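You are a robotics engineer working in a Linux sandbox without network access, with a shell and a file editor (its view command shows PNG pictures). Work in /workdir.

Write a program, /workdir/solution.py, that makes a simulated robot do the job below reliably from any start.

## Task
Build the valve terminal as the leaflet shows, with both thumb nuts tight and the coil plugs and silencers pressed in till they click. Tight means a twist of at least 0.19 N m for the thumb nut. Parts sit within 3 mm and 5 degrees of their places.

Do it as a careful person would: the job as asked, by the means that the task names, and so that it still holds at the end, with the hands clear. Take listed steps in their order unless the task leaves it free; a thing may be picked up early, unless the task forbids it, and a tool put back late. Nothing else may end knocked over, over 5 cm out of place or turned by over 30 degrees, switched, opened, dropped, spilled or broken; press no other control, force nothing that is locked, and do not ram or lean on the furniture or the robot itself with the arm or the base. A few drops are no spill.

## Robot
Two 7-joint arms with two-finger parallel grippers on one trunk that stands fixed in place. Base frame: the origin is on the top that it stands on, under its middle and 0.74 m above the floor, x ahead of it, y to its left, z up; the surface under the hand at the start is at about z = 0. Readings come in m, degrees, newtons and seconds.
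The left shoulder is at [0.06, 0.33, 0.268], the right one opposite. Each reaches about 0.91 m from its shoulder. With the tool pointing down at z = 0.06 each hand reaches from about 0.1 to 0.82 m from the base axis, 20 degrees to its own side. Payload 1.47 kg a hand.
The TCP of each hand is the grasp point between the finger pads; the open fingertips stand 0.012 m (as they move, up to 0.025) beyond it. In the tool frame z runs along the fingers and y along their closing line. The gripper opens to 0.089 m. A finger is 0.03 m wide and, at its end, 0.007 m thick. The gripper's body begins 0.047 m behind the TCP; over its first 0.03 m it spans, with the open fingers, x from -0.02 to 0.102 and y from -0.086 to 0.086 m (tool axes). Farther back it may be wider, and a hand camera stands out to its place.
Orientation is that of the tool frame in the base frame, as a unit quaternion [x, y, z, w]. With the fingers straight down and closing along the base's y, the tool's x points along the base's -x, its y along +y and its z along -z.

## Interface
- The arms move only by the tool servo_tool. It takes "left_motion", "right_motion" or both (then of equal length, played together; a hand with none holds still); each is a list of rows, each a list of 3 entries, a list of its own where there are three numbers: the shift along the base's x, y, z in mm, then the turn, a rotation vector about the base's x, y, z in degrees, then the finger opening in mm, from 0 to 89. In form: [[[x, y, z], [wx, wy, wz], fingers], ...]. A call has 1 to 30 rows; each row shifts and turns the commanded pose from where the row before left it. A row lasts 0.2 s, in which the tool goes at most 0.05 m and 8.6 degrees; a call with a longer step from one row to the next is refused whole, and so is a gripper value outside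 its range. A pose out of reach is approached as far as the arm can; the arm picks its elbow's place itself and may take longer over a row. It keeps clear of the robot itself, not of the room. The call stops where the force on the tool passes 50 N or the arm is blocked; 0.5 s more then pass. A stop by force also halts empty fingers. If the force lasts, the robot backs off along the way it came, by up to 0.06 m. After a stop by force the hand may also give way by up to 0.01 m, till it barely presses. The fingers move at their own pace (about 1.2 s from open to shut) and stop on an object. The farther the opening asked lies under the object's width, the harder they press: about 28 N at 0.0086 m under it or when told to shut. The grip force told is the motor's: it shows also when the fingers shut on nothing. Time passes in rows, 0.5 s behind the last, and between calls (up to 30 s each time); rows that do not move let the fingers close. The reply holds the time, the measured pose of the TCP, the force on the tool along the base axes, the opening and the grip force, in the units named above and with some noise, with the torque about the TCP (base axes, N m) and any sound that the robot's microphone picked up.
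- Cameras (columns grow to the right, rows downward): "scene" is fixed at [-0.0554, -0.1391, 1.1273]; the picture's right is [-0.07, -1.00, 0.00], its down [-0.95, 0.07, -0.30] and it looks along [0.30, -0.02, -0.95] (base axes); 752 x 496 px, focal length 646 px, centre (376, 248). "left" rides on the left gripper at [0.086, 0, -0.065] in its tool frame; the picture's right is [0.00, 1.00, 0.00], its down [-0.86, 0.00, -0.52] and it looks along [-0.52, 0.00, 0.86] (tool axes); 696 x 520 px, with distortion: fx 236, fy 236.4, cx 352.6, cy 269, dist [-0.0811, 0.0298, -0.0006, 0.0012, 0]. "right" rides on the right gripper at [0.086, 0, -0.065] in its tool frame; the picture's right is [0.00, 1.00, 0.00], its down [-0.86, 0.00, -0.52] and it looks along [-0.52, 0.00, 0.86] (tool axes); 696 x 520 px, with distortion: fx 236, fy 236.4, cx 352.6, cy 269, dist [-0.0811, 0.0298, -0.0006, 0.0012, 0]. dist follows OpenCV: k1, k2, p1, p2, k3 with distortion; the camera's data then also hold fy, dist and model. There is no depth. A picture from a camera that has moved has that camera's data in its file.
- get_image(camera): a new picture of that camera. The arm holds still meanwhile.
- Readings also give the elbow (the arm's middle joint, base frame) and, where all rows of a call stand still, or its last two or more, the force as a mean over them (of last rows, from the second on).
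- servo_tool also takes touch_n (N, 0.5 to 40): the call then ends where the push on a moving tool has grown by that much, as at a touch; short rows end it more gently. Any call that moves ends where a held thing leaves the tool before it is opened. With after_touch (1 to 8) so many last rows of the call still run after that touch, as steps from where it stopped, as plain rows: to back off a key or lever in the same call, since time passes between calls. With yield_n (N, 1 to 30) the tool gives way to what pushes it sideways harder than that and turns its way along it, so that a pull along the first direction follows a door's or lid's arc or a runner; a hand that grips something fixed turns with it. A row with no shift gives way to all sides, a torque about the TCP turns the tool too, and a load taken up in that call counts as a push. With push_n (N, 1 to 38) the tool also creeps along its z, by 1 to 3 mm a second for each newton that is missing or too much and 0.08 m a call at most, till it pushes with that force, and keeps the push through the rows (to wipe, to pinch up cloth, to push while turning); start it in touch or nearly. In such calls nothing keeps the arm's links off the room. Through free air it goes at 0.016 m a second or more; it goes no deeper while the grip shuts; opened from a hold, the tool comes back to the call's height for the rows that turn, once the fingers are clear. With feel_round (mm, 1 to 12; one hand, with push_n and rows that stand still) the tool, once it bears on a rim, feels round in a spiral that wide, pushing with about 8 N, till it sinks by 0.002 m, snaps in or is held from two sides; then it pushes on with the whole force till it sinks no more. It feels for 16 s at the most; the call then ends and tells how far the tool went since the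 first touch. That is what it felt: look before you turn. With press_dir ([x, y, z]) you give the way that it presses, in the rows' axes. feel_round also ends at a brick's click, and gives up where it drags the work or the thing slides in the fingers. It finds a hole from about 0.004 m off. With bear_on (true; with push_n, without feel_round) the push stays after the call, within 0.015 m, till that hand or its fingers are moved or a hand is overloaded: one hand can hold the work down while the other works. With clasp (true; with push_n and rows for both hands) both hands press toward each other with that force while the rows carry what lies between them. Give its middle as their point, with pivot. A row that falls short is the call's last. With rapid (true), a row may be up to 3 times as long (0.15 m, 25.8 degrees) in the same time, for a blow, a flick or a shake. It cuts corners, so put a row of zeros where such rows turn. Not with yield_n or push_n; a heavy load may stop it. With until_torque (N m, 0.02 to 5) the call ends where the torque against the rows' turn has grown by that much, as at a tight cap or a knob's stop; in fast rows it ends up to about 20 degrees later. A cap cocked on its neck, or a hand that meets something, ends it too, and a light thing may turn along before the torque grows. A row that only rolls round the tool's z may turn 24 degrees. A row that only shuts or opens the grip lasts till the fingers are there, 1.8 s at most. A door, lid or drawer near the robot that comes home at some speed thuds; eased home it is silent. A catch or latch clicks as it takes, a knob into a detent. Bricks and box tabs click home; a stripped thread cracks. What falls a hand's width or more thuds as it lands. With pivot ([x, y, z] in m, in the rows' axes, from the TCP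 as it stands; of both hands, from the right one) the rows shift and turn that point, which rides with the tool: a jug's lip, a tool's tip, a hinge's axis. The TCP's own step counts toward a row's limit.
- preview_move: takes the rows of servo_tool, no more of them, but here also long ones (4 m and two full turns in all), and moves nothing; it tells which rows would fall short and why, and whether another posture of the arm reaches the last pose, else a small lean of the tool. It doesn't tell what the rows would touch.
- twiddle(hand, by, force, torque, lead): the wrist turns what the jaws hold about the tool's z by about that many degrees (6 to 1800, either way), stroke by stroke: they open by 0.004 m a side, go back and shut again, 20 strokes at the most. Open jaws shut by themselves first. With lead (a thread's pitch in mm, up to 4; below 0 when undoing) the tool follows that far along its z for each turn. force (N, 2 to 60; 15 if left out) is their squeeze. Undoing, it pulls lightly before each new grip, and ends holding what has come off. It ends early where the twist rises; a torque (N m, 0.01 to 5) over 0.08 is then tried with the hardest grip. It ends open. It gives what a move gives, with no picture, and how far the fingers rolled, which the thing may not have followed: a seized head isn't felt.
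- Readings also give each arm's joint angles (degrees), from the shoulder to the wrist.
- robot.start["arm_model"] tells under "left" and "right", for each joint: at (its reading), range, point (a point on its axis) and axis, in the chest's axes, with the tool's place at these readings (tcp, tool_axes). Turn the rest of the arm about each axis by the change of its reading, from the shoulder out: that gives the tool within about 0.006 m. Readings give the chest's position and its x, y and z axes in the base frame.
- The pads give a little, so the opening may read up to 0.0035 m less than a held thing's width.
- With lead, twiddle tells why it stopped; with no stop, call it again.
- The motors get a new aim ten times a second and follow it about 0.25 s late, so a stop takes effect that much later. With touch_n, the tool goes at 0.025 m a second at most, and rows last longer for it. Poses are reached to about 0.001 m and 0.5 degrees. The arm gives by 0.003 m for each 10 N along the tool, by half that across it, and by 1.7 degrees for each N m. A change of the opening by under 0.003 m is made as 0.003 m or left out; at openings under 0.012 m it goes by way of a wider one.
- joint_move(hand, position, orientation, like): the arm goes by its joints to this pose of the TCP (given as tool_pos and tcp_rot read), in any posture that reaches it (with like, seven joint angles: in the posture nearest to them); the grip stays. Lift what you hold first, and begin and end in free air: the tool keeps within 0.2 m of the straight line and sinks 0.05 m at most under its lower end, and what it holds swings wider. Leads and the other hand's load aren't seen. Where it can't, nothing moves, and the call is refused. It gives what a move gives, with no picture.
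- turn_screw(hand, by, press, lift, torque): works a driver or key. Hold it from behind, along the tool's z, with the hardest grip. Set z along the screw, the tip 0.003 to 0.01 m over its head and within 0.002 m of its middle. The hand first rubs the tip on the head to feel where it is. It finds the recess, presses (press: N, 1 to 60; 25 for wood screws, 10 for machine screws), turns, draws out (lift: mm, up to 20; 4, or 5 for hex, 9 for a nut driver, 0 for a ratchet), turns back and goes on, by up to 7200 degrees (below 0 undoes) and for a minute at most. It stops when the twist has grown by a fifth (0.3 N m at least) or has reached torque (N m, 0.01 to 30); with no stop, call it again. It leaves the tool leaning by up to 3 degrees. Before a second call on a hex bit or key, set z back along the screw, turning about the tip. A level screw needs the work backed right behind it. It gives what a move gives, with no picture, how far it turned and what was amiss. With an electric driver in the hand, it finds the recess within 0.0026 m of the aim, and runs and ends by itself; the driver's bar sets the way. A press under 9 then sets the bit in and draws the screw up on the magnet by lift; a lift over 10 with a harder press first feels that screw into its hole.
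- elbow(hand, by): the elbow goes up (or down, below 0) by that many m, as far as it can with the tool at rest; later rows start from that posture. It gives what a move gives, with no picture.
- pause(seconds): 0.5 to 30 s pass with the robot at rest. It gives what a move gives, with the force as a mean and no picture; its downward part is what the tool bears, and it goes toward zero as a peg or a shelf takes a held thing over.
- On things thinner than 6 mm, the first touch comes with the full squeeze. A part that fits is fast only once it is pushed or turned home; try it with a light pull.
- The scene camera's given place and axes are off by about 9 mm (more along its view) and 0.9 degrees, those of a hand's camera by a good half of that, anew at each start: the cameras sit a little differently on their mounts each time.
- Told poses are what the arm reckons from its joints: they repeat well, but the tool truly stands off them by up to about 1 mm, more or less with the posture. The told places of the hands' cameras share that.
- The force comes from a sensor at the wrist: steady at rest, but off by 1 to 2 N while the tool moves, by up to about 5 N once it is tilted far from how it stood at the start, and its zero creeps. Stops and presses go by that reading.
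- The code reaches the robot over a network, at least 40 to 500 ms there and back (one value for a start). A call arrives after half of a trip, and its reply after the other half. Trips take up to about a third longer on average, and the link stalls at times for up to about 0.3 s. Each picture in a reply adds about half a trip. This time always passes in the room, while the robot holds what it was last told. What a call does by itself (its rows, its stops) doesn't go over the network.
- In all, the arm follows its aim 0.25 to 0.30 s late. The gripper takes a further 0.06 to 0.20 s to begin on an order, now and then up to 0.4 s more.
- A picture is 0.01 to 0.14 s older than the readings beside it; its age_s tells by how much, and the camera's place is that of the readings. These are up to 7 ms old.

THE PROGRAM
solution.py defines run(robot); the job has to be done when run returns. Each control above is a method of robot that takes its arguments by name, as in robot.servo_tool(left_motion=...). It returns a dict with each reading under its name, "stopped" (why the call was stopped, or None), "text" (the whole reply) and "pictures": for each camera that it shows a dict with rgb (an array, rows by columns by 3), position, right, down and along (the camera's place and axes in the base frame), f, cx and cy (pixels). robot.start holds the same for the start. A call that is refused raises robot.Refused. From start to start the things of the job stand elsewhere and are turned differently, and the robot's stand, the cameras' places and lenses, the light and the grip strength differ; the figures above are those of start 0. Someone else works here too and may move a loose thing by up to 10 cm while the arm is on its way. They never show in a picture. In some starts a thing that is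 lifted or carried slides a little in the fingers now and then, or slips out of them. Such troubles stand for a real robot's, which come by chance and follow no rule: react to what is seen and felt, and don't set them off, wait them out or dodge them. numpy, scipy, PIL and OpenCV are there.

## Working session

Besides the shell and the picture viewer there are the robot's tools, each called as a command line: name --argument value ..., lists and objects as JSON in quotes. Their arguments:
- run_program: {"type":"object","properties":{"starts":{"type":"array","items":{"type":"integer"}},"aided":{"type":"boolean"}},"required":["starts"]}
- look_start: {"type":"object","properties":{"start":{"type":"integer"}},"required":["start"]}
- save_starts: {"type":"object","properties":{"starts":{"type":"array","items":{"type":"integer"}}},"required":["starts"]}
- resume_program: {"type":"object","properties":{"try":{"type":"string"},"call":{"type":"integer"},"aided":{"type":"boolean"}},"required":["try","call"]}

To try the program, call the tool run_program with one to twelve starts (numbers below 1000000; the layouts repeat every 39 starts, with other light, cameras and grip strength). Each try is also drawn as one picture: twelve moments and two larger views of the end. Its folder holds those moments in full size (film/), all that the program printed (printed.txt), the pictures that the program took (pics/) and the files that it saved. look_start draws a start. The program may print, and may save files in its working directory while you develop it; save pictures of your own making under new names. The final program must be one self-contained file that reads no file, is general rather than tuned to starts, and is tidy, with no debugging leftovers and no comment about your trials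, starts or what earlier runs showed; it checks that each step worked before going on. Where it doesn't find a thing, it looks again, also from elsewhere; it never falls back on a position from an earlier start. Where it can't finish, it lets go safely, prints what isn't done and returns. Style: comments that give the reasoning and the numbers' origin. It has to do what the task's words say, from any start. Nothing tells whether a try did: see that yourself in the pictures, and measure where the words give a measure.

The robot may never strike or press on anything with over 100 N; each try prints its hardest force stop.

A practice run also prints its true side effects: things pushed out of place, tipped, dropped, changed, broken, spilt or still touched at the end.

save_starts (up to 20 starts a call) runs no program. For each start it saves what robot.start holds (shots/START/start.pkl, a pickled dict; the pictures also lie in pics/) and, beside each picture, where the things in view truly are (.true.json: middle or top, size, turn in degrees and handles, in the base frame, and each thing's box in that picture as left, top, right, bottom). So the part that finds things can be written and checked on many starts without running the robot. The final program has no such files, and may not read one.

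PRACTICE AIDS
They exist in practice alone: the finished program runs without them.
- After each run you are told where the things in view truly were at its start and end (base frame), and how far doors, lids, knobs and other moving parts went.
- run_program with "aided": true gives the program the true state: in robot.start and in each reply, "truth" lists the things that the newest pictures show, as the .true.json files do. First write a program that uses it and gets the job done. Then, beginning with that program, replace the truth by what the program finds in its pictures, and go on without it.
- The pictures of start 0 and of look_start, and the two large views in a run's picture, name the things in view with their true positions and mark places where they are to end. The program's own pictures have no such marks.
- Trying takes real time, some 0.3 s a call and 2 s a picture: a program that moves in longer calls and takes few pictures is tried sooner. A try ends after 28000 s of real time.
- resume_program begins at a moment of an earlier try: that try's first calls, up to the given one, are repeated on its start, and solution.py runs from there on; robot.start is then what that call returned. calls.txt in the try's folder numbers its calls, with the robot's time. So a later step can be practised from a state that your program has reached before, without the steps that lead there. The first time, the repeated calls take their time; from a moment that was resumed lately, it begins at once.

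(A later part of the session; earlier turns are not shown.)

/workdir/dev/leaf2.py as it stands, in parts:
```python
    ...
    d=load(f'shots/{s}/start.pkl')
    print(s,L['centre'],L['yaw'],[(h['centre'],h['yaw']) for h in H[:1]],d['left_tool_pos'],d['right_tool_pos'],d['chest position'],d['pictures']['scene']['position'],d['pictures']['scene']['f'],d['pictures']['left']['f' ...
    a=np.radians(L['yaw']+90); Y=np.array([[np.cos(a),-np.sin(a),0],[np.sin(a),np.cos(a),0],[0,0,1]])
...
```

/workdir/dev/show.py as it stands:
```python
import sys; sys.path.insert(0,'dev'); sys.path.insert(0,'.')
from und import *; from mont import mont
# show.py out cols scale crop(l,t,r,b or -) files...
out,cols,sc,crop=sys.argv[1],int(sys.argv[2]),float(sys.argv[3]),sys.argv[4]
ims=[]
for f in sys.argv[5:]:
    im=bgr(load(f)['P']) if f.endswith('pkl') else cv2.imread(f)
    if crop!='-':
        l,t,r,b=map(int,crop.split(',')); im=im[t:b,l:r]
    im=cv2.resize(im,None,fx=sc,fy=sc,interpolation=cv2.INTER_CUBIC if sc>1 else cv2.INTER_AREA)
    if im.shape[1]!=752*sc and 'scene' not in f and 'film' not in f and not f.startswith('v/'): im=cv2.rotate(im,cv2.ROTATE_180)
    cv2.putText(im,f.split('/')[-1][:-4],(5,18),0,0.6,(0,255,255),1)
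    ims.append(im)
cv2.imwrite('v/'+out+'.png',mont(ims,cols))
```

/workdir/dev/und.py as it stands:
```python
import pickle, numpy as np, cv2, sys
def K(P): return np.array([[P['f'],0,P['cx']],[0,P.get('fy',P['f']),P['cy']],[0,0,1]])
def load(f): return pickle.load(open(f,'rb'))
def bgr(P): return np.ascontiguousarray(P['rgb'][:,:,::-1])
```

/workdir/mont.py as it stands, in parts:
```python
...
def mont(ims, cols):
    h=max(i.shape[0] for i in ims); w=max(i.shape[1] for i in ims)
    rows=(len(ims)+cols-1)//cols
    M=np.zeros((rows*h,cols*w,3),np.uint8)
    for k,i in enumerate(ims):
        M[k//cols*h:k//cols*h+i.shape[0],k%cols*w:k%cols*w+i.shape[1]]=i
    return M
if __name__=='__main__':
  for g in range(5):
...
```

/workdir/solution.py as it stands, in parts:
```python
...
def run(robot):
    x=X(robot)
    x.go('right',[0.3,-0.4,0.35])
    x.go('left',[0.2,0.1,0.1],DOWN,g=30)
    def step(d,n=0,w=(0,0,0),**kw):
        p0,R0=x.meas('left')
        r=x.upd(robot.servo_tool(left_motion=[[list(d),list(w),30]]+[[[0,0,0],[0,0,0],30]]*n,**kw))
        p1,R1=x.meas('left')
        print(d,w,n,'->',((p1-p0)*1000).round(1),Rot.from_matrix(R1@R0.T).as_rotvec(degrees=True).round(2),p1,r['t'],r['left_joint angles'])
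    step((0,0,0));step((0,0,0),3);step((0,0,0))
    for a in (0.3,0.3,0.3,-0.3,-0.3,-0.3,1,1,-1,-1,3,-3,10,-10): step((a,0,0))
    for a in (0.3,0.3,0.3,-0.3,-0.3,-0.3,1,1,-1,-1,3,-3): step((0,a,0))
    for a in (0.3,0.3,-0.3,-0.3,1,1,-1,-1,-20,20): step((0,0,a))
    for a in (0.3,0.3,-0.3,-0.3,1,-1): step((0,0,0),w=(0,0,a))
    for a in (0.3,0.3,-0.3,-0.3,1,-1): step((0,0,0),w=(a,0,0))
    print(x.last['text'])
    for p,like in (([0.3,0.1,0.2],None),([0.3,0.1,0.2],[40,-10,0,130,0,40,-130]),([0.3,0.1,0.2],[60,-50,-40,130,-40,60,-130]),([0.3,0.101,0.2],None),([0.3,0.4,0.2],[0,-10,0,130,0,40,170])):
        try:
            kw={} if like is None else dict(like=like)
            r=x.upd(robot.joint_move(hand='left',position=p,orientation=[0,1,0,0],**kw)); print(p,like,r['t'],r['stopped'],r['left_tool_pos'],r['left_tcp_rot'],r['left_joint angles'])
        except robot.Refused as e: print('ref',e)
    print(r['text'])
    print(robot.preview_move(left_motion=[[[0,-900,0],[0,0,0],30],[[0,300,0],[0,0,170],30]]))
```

```bash
cd /workdir; cat > dev/xlib.py <<'E'
import numpy as np, cv2, pickle, os
from scipy.spatial.transform import Rotation as Rot
def rz(a): return Rot.from_euler('z',a,degrees=True).as_matrix()
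def ry(a): return Rot.from_euler('y',a,degrees=True).as_matrix()
def rx(a): return Rot.from_euler('x',a,degrees=True).as_matrix()
DOWN=np.diag([-1.,1,-1])
CAM=np.array([0.086,0,-0.065])
LOG=open('log.txt','w')
def log(*a): print(*a,file=LOG,flush=True)
class X:
    def __init__(s,robot):
        s.r=robot; s.last=dict(robot.start); s.n=0
        s.cmd={h:s.meas(h) for h in('left','right')}
        s.g={h:min(89,s.last[h+'_grip_width']*1000+0.2) for h in('left','right')}
    def meas(s,h):
        return np.array(s.last[h+'_tool_pos']),Rot.from_quat(s.last[h+'_tcp_rot']).as_matrix()
    def upd(s,r):
        for k,v in r.items():
            s.last[k]=v
        return r
    def go(s,h,p=None,R=None,g=None,step=0.04,astep=8,extra=0,verbose=True,**kw):
        p0,R0=s.cmd[h]
        p=p0 if p is None else np.array(p,float); R=R0 if R is None else R
        if g is not None: s.g[h]=g
        w=Rot.from_matrix(R@R0.T).as_rotvec(degrees=True)
        n=max(1,int(np.ceil(max(np.linalg.norm(p-p0)/step,np.linalg.norm(w)/astep))))
        rows=[[list((p-p0)/n*1000),list(w/n),s.g[h]] for i in range(n)]+[[[0,0,0],[0,0,0],s.g[h]]]*extra
        while rows:
            r=s.upd(s.r.servo_tool(**{h+'_motion':rows[:30]},**kw)); rows=rows[30:]
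            if r['stopped']: break
        p1,R1=s.meas(h)
        ea=np.degrees(Rot.from_matrix(R1@R.T).magnitude())
        s.cmd[h]=(p1,R1) if r['stopped'] or 'push_n' in kw or ea>3 or np.linalg.norm(p1-p)>0.02 else (p,R)
        ex=[l for l in r['text'].split('\n') if not l.startswith(('left_','right_','chest','t:','left joints','right joints'))]
        if verbose: log(h,'go',p.round(4),'at',p1,'deg',round(ea,1),'F',r[h+'_ft_force'],'T',r[h+'_wrist_torque'],'w',r[h+'_grip_width'],r[h+'_finger_force'],r['stopped'],ex,kw)
        return r
    def jm(s,h,p,R,like=None):
        kw={} if like is None else dict(like=list(like))
        r=s.upd(s.r.joint_move(hand=h,position=[float(v) for v in p],orientation=list(Rot.from_matrix(R).as_quat()),**kw))
        s.cmd[h]=(np.array(p,float),R); log(h,'jm',r[h+'_tool_pos'],r[h+'_joint angles'],r['stopped']); return r
    def pic(s,c,name=None):
        r=s.upd(s.r.get_image(camera=c)); P=r['pictures'][c]
        name=name or f'x{s.n:03d}_{c}'; s.n+=1
        pickle.dump(dict(P=P,truth=r.get('truth'),state={k:v for k,v in s.last.items() if k not in('pictures','truth','text')}),open(name+'.pkl','wb'))
        return P
    def camgo(s,h,c,R,**kw):
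        return s.go(h,np.array(c)-R@CAM,R,**kw)
def look(x,h,t,yaw,tilt,dist,name):
    R=rz(yaw)@ry(31.2-tilt)@DOWN
    a=R@np.array([-0.518,0,0.855])
    x.camgo(h,np.array(t)-a*dist,R,extra=2)
    x.pic(h,name)
E
cat dev/xlib.py > solution.py; cat >> solution.py <<'E'
def run(robot):
    x=X(robot)
    x.go('right',[0.3,-0.4,0.35])
    # calibration views of the manifold
    i=0
    for t,yaw,tilt,d in [([0.3,0.08,0.03],0,31,0.2),([0.3,0.08,0.03],40,31,0.2),([0.3,0.1,0.03],90,31,0.2),([0.3,0.12,0.03],90,50,0.22),([0.3,0.2,0.03],60,45,0.18),([0.3,0.2,0.03],0,55,0.19),([0.3,0.08,0.03],0,58,0.19),([0.3,-0.03,0.03],0,55,0.19),([0.3,0.0,0.03],-30,31,0.18),([0.3,0.08,0.03],0,5,0.15),([0.3,0.08,0.03],0,31,0.3)]:
        look(x,'left',t,yaw,tilt,d,f'c{i}'); i+=1
    # table touches with the right hand
    x.go('right',[0.35,-0.45,0.08],DOWN,g=18)
    for tilt in (0,15,30,45,55,-15,-25):
        x.go('right',[0.35,-0.45,0.045],ry(tilt)@DOWN,extra=2)
        x.go('right',[0.35,-0.45,0.01],step=0.002,touch_n=2)
        x.go('right',extra=2)
        x.go('right',[0.35,-0.45,0.06])
    x.go('right',[0.35,-0.4,0.2],DOWN)
    for g in (89,50,22,0):
        x.go('right',g=g,extra=1); x.pic('right',f'f{g}')
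    # lift the block and look at it with the other hand
    x.go('left',[0.308,0.513,0.15],rz(139-180)@DOWN,g=45)
    x.go('left',[0.308,0.513,0.035]); x.go('left',g=0); x.pic('left','blk_held')
    x.go('left',[0.308,0.513,0.15])
    x.go('left',[0.3,0.08,0.25],DOWN)
    x.go('left',[0.3,0.0,0.25],rx(-80)@DOWN)
    x.go('right',g=89)
    R=rz(90)@ry(-50)@DOWN
    x.jm('right',np.array([0.3,-0.15,0.26])-R@CAM,R)
    x.pic('right','blk_under'); x.pic('scene','blk_scene')
    x.go('left',[0.3,0.02,0.25],rx(-80)@rz(60)@DOWN); x.pic('right','blk_under2')
    x.go('left',[0.3,0.03,0.26],rz(90)@DOWN); x.pic('right','blk_end')
    x.go('left',[0.3,0.08,0.22],DOWN); x.pic('right','blk_side')
E
```

```text
(no output)
```

run_program --starts '[1]' --aided true

```text
start 1: the program ran to its end; ended at 111 s after 78 calls; force stops 0; side effects: none; picture: runs/006_start1/film.png
truly, at the start (base frame, m): solenoid valve middle [0.395, 0.2, 0.03], turned -103.0 degrees; solenoid valve middle [0.178, 0.279, 0.03], turned 70.0 degrees; solenoid valve middle [0.256, 0.416, 0.03], turned 37.0 degrees; solenoid valve middle [0.273, 0.329, 0.03], turned -62.0 degrees; blanking block middle [0.308, 0.513, 0.015], turned 49.0 degrees; clamp bar middle [0.207, -0.031, 0.005], turned 81.0 degrees; thumb nut middle [0.238, -0.292, 0.009], turned 82.0 degrees; thumb nut middle [0.111, 0.13, 0.009], turned 84.0 degrees; silencer middle [0.377, 0.078, 0.008], turned 55.0 degrees; silencer middle [0.374, -0.308, 0.008], turned -142.0 degrees; coil plug middle [0.444, -0.185, 0.009], turned -97.0 degrees; coil plug middle [0.497, -0.207, 0.009], turned 65.0 degrees; coil plug middle [0.289, -0.236, 0.009], turned 48.0 degrees; coil plug middle [0.131, -0.168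, 0.009], turned -73.0 degrees; leaflet middle [0.561, 0.102, 0.133], turned -84.0 degrees; silencer holder middle [0.395, -0.22, 0.009], turned -90.0 degrees
truly, at the end (base frame, m): solenoid valve middle [0.395, 0.2, 0.03], turned -103.0 degrees; solenoid valve middle [0.178, 0.279, 0.03], turned 70.0 degrees; solenoid valve middle [0.256, 0.416, 0.03], turned 37.0 degrees; solenoid valve middle [0.273, 0.329, 0.03], turned -62.0 degrees; blanking block middle [0.308, 0.513, 0.015], turned 49.0 degrees; clamp bar middle [0.207, -0.031, 0.005], turned 81.0 degrees; thumb nut middle [0.238, -0.292, 0.009], turned 82.0 degrees; thumb nut middle [0.111, 0.13, 0.009], turned 84.0 degrees; silencer middle [0.377, 0.078, 0.008], turned 55.0 degrees; silencer middle [0.374, -0.308, 0.008], turned -142.0 degrees; coil plug middle [0.444, -0.185, 0.009], turned -97.0 degrees; coil plug middle [0.497, -0.207, 0.009], turned 65.0 degrees; coil plug middle [0.289, -0.236, 0.009], turned 48.0 degrees; coil plug middle [0.131, -0.168, 0.009], turned -73.0 degrees; leaflet middle [0.561, 0.102, 0.133], turned -84.0 degrees; silencer holder middle [0.395, -0.22, 0.009], turned -90.0 degrees
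```

```bash
cd /workdir; d=runs/006_start1; grep -A1 touch_n $d/log.txt | cut -c1-260; tail -14 $d/log.txt | cut -c1-220;  python3 dev/show.py a 3 0.9 - $d/{f22,blk_held,blk_under,blk_under2,blk_end,blk_side}.pkl
```

```text
right go [ 0.35 -0.45  0.01] at [ 0.3499 -0.4498  0.0253] deg 0.2 F [0.3, -0.2, 0.4] T [0.04, 0.01, 0.01] w 0.018 0.0 stopped in row 12 (right hand): the force on the tool changed by as much as was asked; the commanded pose now lies on the row's line, as far a
right go [ 0.3499 -0.4498  0.0253] at [ 0.3499 -0.4498  0.0253] deg 0.0 F [0.2, -0.3, 0.7] T [0.01, 0.01, 0.01] w 0.018 0.2 None [] {}
--
right go [ 0.35 -0.45  0.01] at [ 0.35   -0.4496  0.0282] deg 0.4 F [-0.3, -0.4, 0.8] T [0.02, -0.07, -0.01] w 0.018 0.0 stopped in row 11 (right hand): the force on the tool changed by as much as was asked; the commanded pose now lies on the row's line, as fa
right go [ 0.35   -0.4496  0.0282] at [ 0.3499 -0.4496  0.0282] deg 0.0 F [-0.1, -0.1, 0.7] T [0.0, -0.06, 0.01] w 0.018 0.1 None [] {}
--
right go [ 0.35 -0.45  0.01] at [ 0.3502 -0.4508  0.0294] deg 0.4 F [0.2, -0.2, 0.4] T [0.01, -0.02, 0.01] w 0.018 0.0 stopped in row 10 (right hand): the force on the tool changed by as much as was asked; the commanded pose now lies on the row's line, as far 
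right go [ 0.3502 -0.4508  0.0294] at [ 0.3501 -0.4507  0.0294] deg 0.0 F [0.0, -0.2, 0.4] T [0.0, -0.04, 0.0] w 0.018 0.0 None [] {}
--
right go [ 0.35 -0.45  0.01] at [ 0.3498 -0.4494  0.0287] deg 0.1 F [0.1, -0.3, 0.5] T [0.01, -0.04, 0.0] w 0.018 0.0 stopped in row 10 (right hand): the force on the tool changed by as much as was asked; the commanded pose now lies on the row's line, as far a
right go [ 0.3498 -0.4494  0.0287] at [ 0.3497 -0.4494  0.0287] deg 0.1 F [-0.1, -0.1, 0.5] T [0.0, -0.06, 0.01] w 0.018 0.0 None [] {}
--
right go [ 0.35 -0.45  0.01] at [ 0.3499 -0.45    0.0268] deg 0.4 F [-0.4, -0.1, 1.0] T [-0.01, -0.05, -0.01] w 0.018 0.0 stopped in row 12 (right hand): the force on the tool changed by as much as was asked; the commanded pose now lies on the row's line, as f
right go [ 0.3499 -0.45    0.0268] at [ 0.3499 -0.45    0.0269] deg 0.0 F [-0.4, -0.1, 0.8] T [-0.01, -0.08, -0.01] w 0.018 0.2 None [] {}
--
right go [ 0.35 -0.45  0.01] at [ 0.3501 -0.4499  0.0282] deg 0.3 F [-0.2, -0.2, 0.6] T [0.02, -0.01, 0.0] w 0.018 0.1 stopped in row 11 (right hand): the force on the tool changed by as much as was asked; the commanded pose now lies on the row's line, as far 
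right go [ 0.3501 -0.4499  0.0282] at [ 0.35   -0.4498  0.0282] deg 0.0 F [0.2, 0.1, 0.5] T [-0.05, 0.03, -0.01] w 0.018 0.1 None [] {}
--
right go [ 0.35 -0.45  0.01] at [ 0.35   -0.4504  0.0288] deg 0.2 F [-0.8, 0.0, 1.0] T [-0.01, -0.02, 0.0] w 0.018 0.1 stopped in row 11 (right hand): the force on the tool changed by as much as was asked; the commanded pose now lies on the row's line, as far 
right go [ 0.35   -0.4504  0.0288] at [ 0.35   -0.4503  0.0288] deg 0.0 F [-0.3, -0.4, 0.7] T [0.02, 0.02, 0.02] w 0.018 0.1 None [] {}
right go [ 0.35 -0.4   0.2 ] at [ 0.3494 -0.4     0.2002] deg 0.3 F [-0.2, -0.3, 0.0] T [0.04, -0.03, 0.0] w 0.0501 0.1 None [] {}
right go [ 0.35 -0.4   0.2 ] at [ 0.3494 -0.4     0.2001] deg 0.3 F [-0.1, -0.1, 0.0] T [0.01, -0.01, 0.0] w 0.0219 0.0 None [] {}
right go [ 0.35 -0.4   0.2 ] at [ 0.3494 -0.4     0.2001] deg 0.3 F [0.1, 0.0, -0.2] T [-0.01, 0.02, 0.0] w 0.0 22.6 None [] {}
left go [0.308 0.513 0.15 ] at [0.2964 0.4534 0.1595] deg 5.8 F [-0.3, 0.0, -0.1] T [0.0, -0.05, 0.01] w 0.0447 0.1 None ['left hand out of reach, approached as far as the arm can: row 11 (row 11: joint 2, 7 at its end (
left go [0.308 0.513 0.035] at [0.2978 0.4533 0.1576] deg 0.2 F [-0.1, -0.1, -0.1] T [0.02, -0.01, 0.01] w 0.0447 0.0 None ['left hand out of reach, approached as far as the arm can: row 1 (row 1: joint 2, 7 at its end (
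left go [0.2978 0.4533 0.1576] at [0.2978 0.4533 0.1576] deg 0.0 F [0.0, -0.1, 0.1] T [0.01, 0.01, 0.01] w 0.0 22.7 None [] {}
left go [0.308 0.513 0.15 ] at [0.2983 0.4545 0.1576] deg 0.0 F [0.0, 0.0, -0.2] T [0.0, 0.01, 0.01] w 0.0 22.7 None ['left hand out of reach, approached as far as the arm can: row 1 (row 1: joint 2, 7 at its end (1 is a
left go [0.3  0.08 0.25] at [0.3001 0.0806 0.2497] deg 0.5 F [0.0, 0.1, 0.3] T [-0.02, 0.01, 0.0] w 0.0 21.7 None [] {}
left go [0.3  0.   0.25] at [3.000e-01 1.000e-04 2.497e-01] deg 0.2 F [0.0, 0.4, -1.0] T [-0.2, 0.01, 0.06] w 0.0 22.9 None [] {}
right go [ 0.35 -0.4   0.2 ] at [ 0.3498 -0.3999  0.1999] deg 0.3 F [-0.3, 0.1, 0.1] T [-0.02, -0.04, 0.0] w 0.0888 0.1 None [] {}
right jm [0.3, -0.045, 0.284] [12.9, -41.4, 13.6, 155.1, 66.0, 60.8, 82.1] None
left go [0.3  0.02 0.25] at [0.2997 0.0204 0.2498] deg 0.7 F [0.1, 0.2, -0.4] T [-0.13, 0.01, 0.05] w 0.0 22.5 None [] {}
left go [0.3  0.03 0.26] at [0.3    0.0306 0.26  ] deg 0.6 F [0.1, -0.3, 0.5] T [0.04, 0.01, 0.01] w 0.0 22.8 None [] {}
left go [0.3  0.08 0.22] at [0.2999 0.0804 0.2205] deg 0.6 F [-0.1, 0.0, 0.1] T [-0.01, -0.03, 0.0] w 0.0 22.4 None [] {}
```

View /workdir/v/a.png

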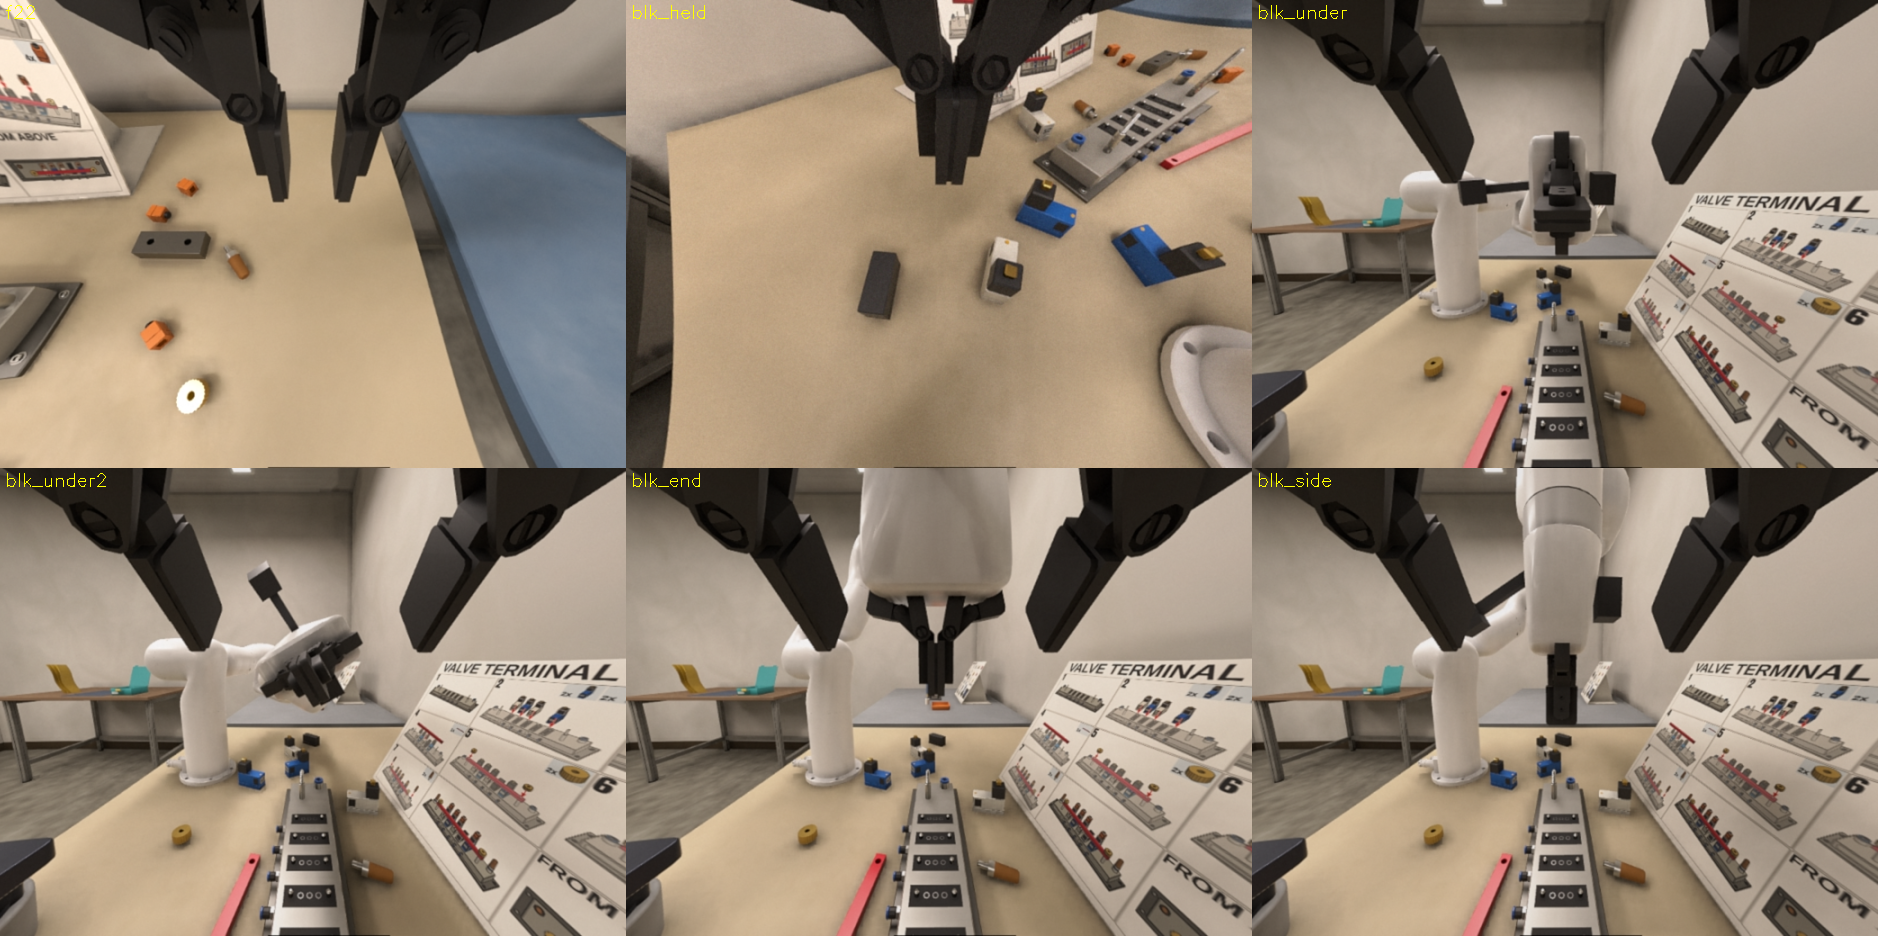

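```bash
cd /workdir; cat > dev/ba.py <<'E'
import sys,glob; sys.path.insert(0,'dev'); sys.path.insert(0,'.')
from und import *
from scipy.optimize import least_squares
from scipy.sparse import lil_matrix
from scipy.spatial.transform import Rotation as Rot
fs=sorted(glob.glob('runs/006_start1/c*.pkl'))+sorted(glob.glob('runs/004_start1/m*.pkl'))+sorted(glob.glob('runs/003_start1/x*left.pkl'))
D=[load(f) for f in fs]; Ps=[d['P'] for d in D]
for d in D[:4]:
    P=d['P']; R=Rot.from_quat(d['state']['left_tcp_rot']).as_matrix(); C=np.array([P['right'],P['down'],P['along']]).T
    print(R.T@(P['position']-np.array(d['state']['left_tool_pos'])),(R.T@C).round(4).tolist(),P['position'],P['along'])
sift=cv2.SIFT_create(contrastThreshold=0.02)
KD=[]
for P in Ps:
    g=cv2.resize(cv2.cvtColor(P['rgb'],cv2.COLOR_RGB2GRAY),None,fx=2,fy=2,interpolation=cv2.INTER_CUBIC)
    k,d=sift.detectAndCompute(g,None); uv=(np.array([p.pt for p in k])-0.25+0.5)/2-0.5; sz=np.array([p.size for p in k])
    ok=sz<12; KD.append((uv[ok],d[ok]))
def Rc(P):
    u,_,v=np.linalg.svd(np.array([P['right'],P['down'],P['along']]).T); return u@v
def rays(P,uv):
    n=cv2.undistortPoints(uv.reshape(-1,1,2).astype(float),K(P),np.array(P['dist'])).reshape(-1,2)
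    r=np.c_[n,np.ones(len(n))]@Rc(P).T; return r/np.linalg.norm(r,axis=1)[:,None]
bf=cv2.BFMatcher(); obs=[];X=[]
for i in range(len(Ps)):
  for j in range(i):
    if np.linalg.norm(Ps[i]['position']-Ps[j]['position'])<0.04: continue
    m=[a for a,b in bf.knnMatch(KD[i][1],KD[j][1],k=2) if a.distance<0.65*b.distance]
    if not m: continue
    a=KD[i][0][[x.queryIdx for x in m]]; b=KD[j][0][[x.trainIdx for x in m]]
    ra,rb=rays(Ps[i],a),rays(Ps[j],b); o=Ps[j]['position']-Ps[i]['position']
    for k in range(len(m)):
        if np.linalg.norm(a[k]-b[k])<3: continue
        t=np.linalg.lstsq(np.c_[ra[k],-rb[k]],o,rcond=None)[0]
        pa=Ps[i]['position']+t[0]*ra[k]; pb=Ps[j]['position']+t[1]*rb[k]
        if min(t)>0.08 and max(t)<0.6 and np.linalg.norm(pa-pb)<0.008 and ra[k]@rb[k]<0.99 and pa[2]>-0.02:
            obs+= [(i,len(X),*a[k]),(j,len(X),*b[k])]; X.append((pa+pb)/2)
obs=np.array(obs); X=np.array(X); print(len(X),np.bincount(obs[:,0].astype(int)))
ci=obs[:,0].astype(int); pi=obs[:,1].astype(int); n=len(Ps)
R0=np.array([Rc(P) for P in Ps]); p0=np.array([P['position'] for P in Ps])
def cams(x):
    dv=x[12:12+6*n].reshape(n,6)
    R=Rot.from_rotvec(dv[:,3:]*1e-3).as_matrix()@R0@Rot.from_rotvec(x[3:6]*1e-3).as_matrix(); p=p0+R0@x[:3]*1e-3+dv[:,:3]*1e-3
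    return R,p
def res(x,si,sv):
    R,p=cams(x); XX=x[12+6*n:].reshape(-1,3)*1e-3
    c=np.einsum('nji,nj->ni',R[ci],XX[pi]-p[ci]); a=c[:,0]/c[:,2]; b=c[:,1]/c[:,2]
    k1,k2,p1,p2,_=Ps[0]['dist']; k1+=x[10]*1e-3;k2+=x[11]*1e-3; r2=a*a+b*b; k=1+k1*r2+k2*r2*r2
    a,b=a*k+2*p1*a*b+p2*(r2+2*a*a),b*k+p1*(r2+2*b*b)+2*p2*a*b
    e=np.c_[(236+x[6])*a+352.6+x[8],(236.4+x[7])*b+269+x[9]]-obs[:,2:]
    e=e/0.2; e=e/(1+(e**2).sum(1,keepdims=True)/4)**0.5
    return np.r_[e.ravel(),x[6:12]/si,(x[12:12+6*n].reshape(n,6)/(sv*np.array([1,1,1,2,2,2]))).ravel()]
x=np.r_[np.zeros(12+6*n),X.ravel()*1e3]
import scipy.sparse as sp, scipy.sparse.linalg as sl
def solve(x,si,sv):
    for it in range(25):
        def raw(x):
            R,p=cams(x); XX=x[12+6*n:].reshape(-1,3)*1e-3
            c=np.einsum('nji,nj->ni',R[ci],XX[pi]-p[ci]); a=c[:,0]/c[:,2]; b=c[:,1]/c[:,2]
            k1,k2,p1,p2,_=Ps[0]['dist']; k1+=x[10]*1e-3;k2+=x[11]*1e-3; r2=a*a+b*b; k=1+k1*r2+k2*r2*r2
            a,b=a*k+2*p1*a*b+p2*(r2+2*a*a),b*k+p1*(r2+2*b*b)+2*p2*a*b
            return (np.c_[(236+x[6])*a+352.6+x[8],(236.4+x[7])*b+269+x[9]]-obs[:,2:])
        e=raw(x); s=max(0.25,3*0.7**it); w=np.repeat(1/(1+(e**2).sum(1)/s**2)**0.5,2)/0.25; e=e.ravel(); N=len(e)
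        I=[];J=[];V=[]
        for k in range(21):
            d=np.zeros_like(x)
            if k<12: d[k]=1e-3; col=np.full(N,k)
            elif k<18: d[12+k-12:12+6*n:6]=1e-3; col=np.repeat(12+6*ci+k-12,2)
            else: d[12+6*n+k-18::3]=1e-3; col=np.repeat(12+6*n+3*pi+k-18,2)
            I.append(np.arange(N));J.append(col);V.append((raw(x+d).ravel()-e)/1e-3*w)
        A=sp.csr_matrix((np.concatenate(V),(np.concatenate(I),np.concatenate(J))),shape=(N,len(x)))
        pr=np.r_[np.zeros(6),np.full(6,1/si**2),np.tile(1/(sv*np.array([1,1,1,2,2,2]))**2,n),np.zeros(3*len(X))]
        x=x-sl.spsolve((A.T@A+sp.diags(pr+1e-6)).tocsc(),A.T@(e*w)+pr*x,permc_spec='MMD_AT_PLUS_A')
    print('med',np.median(np.abs(e)),'he',x[:6].round(2),'intr',x[6:12].round(2)); return x
x=solve(x,1e-3,1e-3); x=solve(x,10,0.3); x=solve(x,1e-3,0.3)
print(x[12:12+6*n].reshape(n,6).round(2)[:22])
R,p=cams(x); pickle.dump({f:(R[i],p[i]) for i,f in enumerate(fs)}|{'he':x[:6]},open('dev/ba1.pkl','wb'))
E
time python3 dev/ba.py
```

```text
bash:  1279 Killed                     python3 dev/ba.py

real	3m46.284s
user	4m17.298s
sys	0m20.036s
```

```bash
cd /workdir; python3 - <<'E'
s=open('dev/ba.py').read()
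s=s.replace("    if not m: continue\n","    if not m: continue\n    m=m[::max(1,len(m)//25)]\n")
s=s.replace("x=x-sl.spsolve((A.T@A+sp.diags(pr+1e-6)).tocsc(),A.T@(e*w)+pr*x,permc_spec='MMD_AT_PLUS_A')","""H=(A.T@A+sp.diags(pr+1e-4)).tocsr(); g=A.T@(e*w)+pr*x; m=12+6*n
        Hp=H[m:,m:].tobsr((3,3)); Hi=sp.bsr_matrix((np.linalg.inv(Hp.data),Hp.indices,Hp.indptr),shape=Hp.shape); B=H[:m,m:]
        dc=np.linalg.solve((H[:m,:m]-B@Hi@B.T).toarray(),g[:m]-B@(Hi@g[m:])); x=x-np.r_[dc,Hi@(g[m:]-B.T@dc)]""")
open('dev/ba.py','w').write(s)
E
time timeout 500 python3 -u dev/ba.py
```

```text
[ 0.08645967 -0.00063317 -0.06495301] [[-0.0021, -0.8556, -0.5175], [1.0, -0.0022, -0.0004], [-0.0008, -0.5175, 0.8556]] [0.1966 0.08   0.2016] [ 0.5141 -0.0049 -0.8577]
[ 0.08651177 -0.00028722 -0.06521627] [[-0.002, -0.8558, -0.5175], [1.0, -0.0022, -0.0002], [-0.0009, -0.5175, 0.8557]] [0.2211 0.0132 0.2013] [ 0.394   0.3296 -0.858 ]
[ 0.08646131 -0.0006     -0.06515468] [[-0.0022, -0.8557, -0.5175], [1.0, -0.0023, -0.0003], [-0.001, -0.5175, 0.8557]] [0.1444 0.0798 0.2867] [ 5.141e-01 -3.000e-04 -8.578e-01]
[ 8.68762295e-02  4.65907443e-05 -6.48317714e-02] [[-0.0007, -0.8557, -0.5175], [1.0, -0.0013, 0.0007], [-0.0013, -0.5175, 0.8557]] [ 0.2995 -0.0033  0.2013] [-5.000e-04  5.139e-01 -8.579e-01]
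4010 [274 282 266 167 206 174 335 351 339 268  48 263 299 297 294 246 307 344
 316 125  67  55 369 227 276 282 241 295 299 219 242 247]
med 0.05604596829189745 he [ 7.15 -2.21 16.92 -3.37 -3.89 -5.28] intr [-0.  0. -0. -0.  0.  0.]
med 0.03704637352262807 he [ 6.65 -2.51 16.65 -1.37 -4.03 -5.39] intr [ 0.19  0.32 -0.42 -0.68  0.14  0.06]
med 0.03664493913196054 he [ 6.92 -1.99 16.84 -2.13 -3.5  -5.63] intr [ 0. -0. -0. -0.  0.  0.]
[[ 0.07  0.01 -0.08  0.31  0.66 -0.22]
 [-0.24  0.03 -0.2  -0.66  0.19 -0.24]
 [ 0.24  0.14  0.22 -1.29 -0.65  1.26]
 [ 0.23 -0.13 -0.1  -0.18 -0.2  -0.34]
 [ 0.21 -0.04 -0.18 -0.77 -0.15  0.24]
 [ 0.21  0.06 -0.12  0.08 -0.07 -0.19]
 [ 0.51  0.53  0.34 -1.17 -1.37  1.67]
 [ 0.38 -0.07  0.33 -2.22 -0.82  0.63]
 [ 0.3  -0.16  0.38 -2.54 -0.09  0.53]
 [ 0.32 -0.05  0.03 -1.39 -0.96  0.96]
 [ 0.04  0.38  0.12  0.22 -0.24  0.36]
 [ 0.01  0.23 -0.07  0.93  0.03 -0.07]
 [ 0.02  0.    0.11 -0.05 -0.38 -0.38]
 [-0.1   0.01 -0.26  0.34  0.33  0.01]
 [ 0.13 -0.21 -0.1   0.08  0.43 -0.44]
 [ 0.03 -0.02 -0.13 -0.11  1.01 -0.27]
 [ 0.3   0.28  0.36  0.73 -0.73  0.22]
 [ 0.03 -0.19  0.2   0.18  0.   -0.3 ]
 [-0.12 -0.26 -0.18 -0.49  0.1  -0.05]
 [-0.15  0.08  0.14  0.8   1.23  0.03]
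 [-0.53 -0.12 -0.29  0.31  0.3  -0.41]
 [-0.39  0.28 -0.24  0.51  0.18 -0.24]]
real	1m8.996s
user	1m56.962s
sys	0m1.302s
```

```bash
cd /workdir; cat > dev/t1.py <<'E'
import sys,glob; sys.path.insert(0,'dev'); sys.path.insert(0,'.')
from und import *
from scipy.spatial.transform import Rotation as Rot
np.set_printoptions(suppress=True,precision=2,linewidth=200)
C0=np.array([[0,-0.8557,-0.5175],[1,0,0],[0,-0.5175,0.8557]])
def f(P,st,h):
    C=np.array([P['right'],P['down'],P['along']]).T; Rt=C@C0.T
    R=Rot.from_quat(st[h+'_tcp_rot']).as_matrix()
    return np.r_[1e3*Rt.T@(P['position']-np.array(st[h+'_tool_pos'])),1e3*Rot.from_matrix(R.T@Rt).as_rotvec()]
for fn in sorted(glob.glob('runs/006_start1/c*.pkl')): d=load(fn); print(f(d['P'],d['state'],'left'))
for s in range(10):
    d=load(f'shots/{s}/start.pkl'); print(s,f(d['pictures']['left'],d,'left'),f(d['pictures']['right'],d,'right'))
# FK check
d0=load('shots/1/start.pkl')
def fk(m,q):
    R=np.eye(3);p=np.zeros(3)
    for a,pt,dq in zip(m['axis'],m['point'],np.radians(np.array(q)-m['at'])):
        a=np.array(a)/np.linalg.norm(a); r=Rot.from_rotvec(a*dq).as_matrix(); p=p+R@(pt-r@pt); R=R@r
    return p+R@m['tcp']+[0,0,0.268],R@np.array(m['tool_axes']).T
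for fn in sorted(glob.glob('runs/006_start1/c*.pkl'))[:6]+['runs/006_start1/blk_under.pkl']:
    st=load(fn)['state']
    for h in ('left','right'):
        p,R=fk(d0['arm_model'][h],st[h+'_joint angles']); print(h,1e3*(p-st[h+'_tool_pos']),1e3*(Rot.from_matrix(R)*Rot.from_quat(st[h+'_tcp_rot']).inv()).as_rotvec(),end=' ')
    print()
for h in ('left','right'):
    m=d0['arm_model'][h]; R=np.eye(3);p=np.zeros(3)
    for a,pt,dq in zip(m['axis'],m['point'],np.radians(-np.array(m['at']))):
        print(h,R@a,(p+R@pt)*1e3)
        a=np.array(a)/np.linalg.norm(a); r=Rot.from_rotvec(a*dq).as_matrix(); p=p+R@(pt-r@pt); R=R@r
    print(fk(m,np.zeros(7)))
import json
for s in range(20):
    T={}
    for c in ['scene','left','right']:
        for t in json.load(open(f'/workdir/shots/{s}/pics/000_{c}.true.json'))['things']: T[(t['name'],tuple(t['centre']))]=t
    A=np.array([t['centre'] for t in T.values() if t['name']!='leaflet'])
    rad=[min(np.hypot(a[0]-.06,abs(a[1])-.33) for a in A),min(np.hypot(a[0],a[1]) for a in A)]
    print(s,A.min(0)[:2],A.max(0)[:2],np.array(rad)*1e3,sorted(set((t['name'][:6],t['tilt']) for t in T.values() if t['tilt'])))
E
python3 dev/t1.py
```

```text
[ 86.46  -0.76 -64.96  -0.8   -0.05   2.13]
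[ 86.52  -0.4  -65.22  -0.94   0.02   1.99]
[ 86.47  -0.72 -65.16  -0.97  -0.     2.16]
[ 86.88   0.07 -64.84  -1.32  -0.02   0.71]
[ 86.46   0.07 -64.97  -0.43   1.22   2.27]
[ 86.55  -0.17 -65.29  -0.59   1.28   2.29]
[ 86.03  -0.6  -65.11   0.16   1.28   2.34]
[ 86.39  -0.86 -65.01   0.81   1.52   2.49]
[ 86.43  -0.58 -65.13   1.14   0.17   2.18]
[ 86.24  -0.72 -65.27   0.1    0.91   1.83]
[ 86.6   -0.56 -64.83  -1.    -0.84   1.64]
0 [ 86.5   -0.6  -65.23   0.35  -1.53   0.52] [ 85.87   0.41 -64.65   0.86  -0.58   0.39]
1 [ 86.7   -0.75 -64.84   0.34   1.     2.87] [ 86.24   0.49 -64.45   0.58   0.58   1.12]
2 [ 86.7   -0.49 -65.1    0.49   0.     0.73] [ 85.93   0.53 -64.4    0.67   0.83   1.42]
3 [ 86.54   0.06 -64.71   2.04  -0.47   0.1 ] [ 84.37  -0.13 -62.16   1.79  -0.62  -0.39]
4 [ 86.66   0.31 -65.02  -0.68   0.94   1.17] [ 85.91  -0.67 -64.49   0.29   0.14  -0.63]
5 [ 86.1   -0.34 -64.94   0.6    0.39   0.46] [ 86.57   0.56 -64.3    1.59   1.11  -0.69]
6 [ 86.79  -0.22 -65.01  -0.34  -0.14   0.16] [ 85.76   0.02 -64.75  -0.79  -0.58  -0.81]
7 [ 86.12  -0.32 -64.96   1.6    1.67  -0.08] [ 86.68   0.79 -64.5    1.08   1.17  -1.92]
8 [ 86.75  -0.72 -64.97   0.48  -0.81   0.67] [ 83.63   0.51 -60.28   0.41   0.27  -0.61]
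9 [ 86.18   0.54 -65.     0.92   1.17   1.99] [ 86.72  -0.79 -64.14   1.3    1.86   1.21]
left [-0.52 -0.33 -0.16] [ 1.   -0.31 -1.43] right [0.1  0.2  0.12] [ 0.31 -0.54  1.63] 
left [0.04 0.07 0.34] [0.85 0.03 0.45] right [0.1  0.2  0.12] [ 0.31 -0.54  1.63] 
left [-0.24  0.04  0.2 ] [ 0.28 -1.4  -0.16] right [-0.02 -0.12  0.12] [ 0.31 -0.54 -0.12] 
left [ 0.31 -0.03 -0.05] [-0.33  1.16  3.82] right [0.1  0.2  0.12] [ 0.31 -0.54  1.63] 
left [-0.01  0.25 -0.02] [-0.88  0.86  1.39] right [-0.02 -0.22  0.22] [ 0.31 -0.54 -0.12] 
left [ 0.51 -0.03  0.74] [-2.08  0.44  1.  ] right [-0.02 -0.22  0.12] [ 0.31 -0.54 -0.12] 
left [ 0.42  0.27 -0.04] [-1.33  0.05  0.61] right [ 0.03 -0.1  -0.14] [-0.64 -0.36  0.55] 
left [ 0.  0. -1.] [ 60. 330.   0.]
left [0. 1. 0.] [ 60. 330.   0.]
left [ 0.  0. -1.] [ 60.08 330.01 293.05]
left [-0.  1. -0.] [112.54 330.06 293.04]
left [ 0. -0. -1.] [ 35.02 330.07 635.52]
left [-0.  1. -0.] [ 35.02 330.07 635.52]
left [ 0. -0. -1.] [-40.99 329.95 732.51]
(array([-0.04,  0.33,  1.15]), array([[-1.,  0., -0.],
       [-0., -1.,  0.],
       [-0.,  0.,  1.]]))
right [0. 0. 1.] [  60. -330.    0.]
right [0. 1. 0.] [  60. -330.    0.]
right [-0. -0.  1.] [  59.98 -329.98  292.99]
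right [0. 1. 0.] [ 112.54 -330.01  293.06]
right [ 0. -0.  1.] [  35.09 -330.11  635.55]
right [0. 1. 0.] [  35.09 -330.11  635.55]
right [ 0. -0.  1.] [ -40.91 -330.02  732.53]
(array([-0.04, -0.33,  1.15]), array([[-1., -0.,  0.],
       [ 0., -1., -0.],
       [ 0., -0.,  1.]]))
0 [ 0.16 -0.71] [0.41 0.22] [126.19 231.14] [('coil p', 90), ('silenc', 93)]
1 [ 0.11 -0.31] [0.5  0.51] [128.55 170.94] [('coil p', 90), ('silenc', 93)]
2 [ 0.14 -0.22] [0.4  0.55] [161.32 157.78] [('coil p', 90), ('silenc', 93)]
3 [ 0.09 -0.42] [0.4  0.44] [127.66 104.  ] [('coil p', 90), ('silenc', 93)]
4 [ 0.13 -0.43] [0.53 0.4 ] [137.06 158.24] [('coil p', 90), ('silenc', 93)]
5 [ 0.07 -0.72] [0.57 0.13] [138.72 110.  ] [('coil p', 90), ('silenc', 93)]
6 [ 0.1  -0.36] [0.46 0.58] [143.45 118.22] [('coil p', 90), ('silenc', 93)]
7 [ 0.08 -0.36] [0.5  0.57] [143.93 130.1 ] [('coil p', 90), ('silenc', 93)]
8 [ 0.1  -0.58] [0.49 0.31] [148.37 125.51] [('coil p', 90), ('silenc', 93)]
9 [ 0.06 -0.41] [0.46 0.5 ] [165.05 174.24] [('coil p', 90), ('silenc', 93)]
10 [ 0.08 -0.24] [0.41 0.49] [137.88 109.04] [('coil p', 90), ('silenc', 93)]
11 [ 0.09 -0.31] [0.45 0.41] [97.17 92.96] [('coil p', 90), ('silenc', 93)]
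12 [ 0.09 -0.21] [0.47 0.61] [192.68 139.54] [('coil p', 90), ('silenc', 93)]
13 [ 0.09 -0.35] [0.49 0.41] [109.57  97.86] [('coil p', 90), ('silenc', 93)]
14 [ 0.07 -0.3 ] [0.51 0.43] [124.15 165.52] [('coil p', 90), ('silenc', 93)]
15 [-0.03 -0.22] [0.62 0.51] [121.46 133.66] [('coil p', 90), ('silenc', 93)]
16 [ 0.05 -0.54] [0.49 0.4 ] [101.41 163.77] [('coil p', 90), ('silenc', 93)]
17 [ 0.08 -0.43] [0.44 0.53] [106.73 178.03] [('coil p', 90), ('silenc', 93)]
18 [ 0.07 -0.3 ] [0.52 0.56] [167.03  99.76] [('coil p', 90), ('silenc', 93)]
19 [-0.  -0.3] [0.44 0.47] [181.62  81.01] [('coil p', 90), ('silenc', 93)]
```

```bash
cd /workdir; cat > dev/rect.py <<'E'
import sys,glob; sys.path.insert(0,'dev'); sys.path.insert(0,'.')
from und import *; from mont import mont
from scipy.spatial.transform import Rotation as Rot
np.set_printoptions(suppress=True,precision=2,linewidth=200)
BA=load('dev/ba1.pkl')
def cam(f):
    P=load(f)['P']
    if f in BA: return P,*BA[f]
    u,_,v=np.linalg.svd(np.array([P['right'],P['down'],P['along']]).T); R=u@v; he=BA['he']
    return P,R@Rot.from_rotvec(he[3:]*1e-3).as_matrix(),P['position']+R@he[:3]*1e-3
def proj(c,X):
    P,R,p=c; c=(X*1e-3-p)@R; x=c[...,0]/c[...,2]; y=c[...,1]/c[...,2]
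    k1,k2,p1,p2,k3=P['dist']; r2=x*x+y*y; k=1+k1*r2+k2*r2*r2
    x,y=x*k+2*p1*x*y+p2*(r2+2*x*x),y*k+p1*(r2+2*y*y)+2*p2*x*y
    return np.stack([P['f']*x+P['cx']-.5,P.get('fy',P['f'])*y+P['cy']-.5],-1)
def rect(f,o,U,V,ur,vr,s,grid=10):
    c=cam(f); v,u=np.mgrid[vr[1]:vr[0]:-1/s,ur[0]:ur[1]:1/s]
    m=proj(c,np.array(o)+u[...,None]*np.array(U)+v[...,None]*np.array(V)).astype(np.float32)
    im=cv2.remap(bgr(c[0]),m[...,0],m[...,1],cv2.INTER_CUBIC)
    for a in range(int(np.ceil(ur[0]/grid))*grid,int(ur[1]),grid):
        for b in range(int(np.ceil(vr[0]/grid))*grid,int(vr[1]),grid): cv2.circle(im,(int((a-ur[0])*s),int((vr[1]-b)*s)),1,(0,255,0),-1)
        cv2.putText(im,str(a),(int((a-ur[0])*s)-8,10),0,0.35,(0,255,255),1)
    for b in range(int(np.ceil(vr[0]/grid))*grid,int(vr[1]),grid): cv2.putText(im,str(b),(0,int((vr[1]-b)*s)+4),0,0.35,(0,255,255),1)
    return im
if __name__=='__main__':
    # plane height by photo-consistency
    a,b='runs/004_start1/mt0.pkl','runs/004_start1/mt2.pkl'
    for z in np.arange(28,38,.5):
        A=rect(a,[300,80,z],[0,-1,0],[1,0,0],(-80,80),(-20,20),2,1000);B=rect(b,[300,80,z],[0,-1,0],[1,0,0],(-80,80),(-20,20),2,1000)
        print(z,round(np.corrcoef(A.ravel(),B.ravel())[0,1],3),end='; ')
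    ims=[rect('runs/004_start1/mt1.pkl',[300,80,32],[0,-1,0],[1,0,0],(-200,200),(-65,55),4.5),
         rect('runs/006_start1/c6.pkl',[285,80,0],[0,-1,0],[0,0,1],(-200,200),(-10,110),4.5)]
    cv2.imwrite('v/a.png',mont(ims,1))
E
python3 dev/rect.py
```

```text
28.0 0.346; 28.5 0.434; 29.0 0.521; 29.5 0.609; 30.0 0.699; 30.5 0.792; 31.0 0.885; 31.5 0.917; 32.0 0.838; 32.5 0.719; 33.0 0.605; 33.5 0.492; 34.0 0.385; 34.5 0.286; 35.0 0.193; 35.5 0.104; 36.0 0.022; 36.5 -0.069; 37.0 -0.176; 37.5 -0.285; 
```

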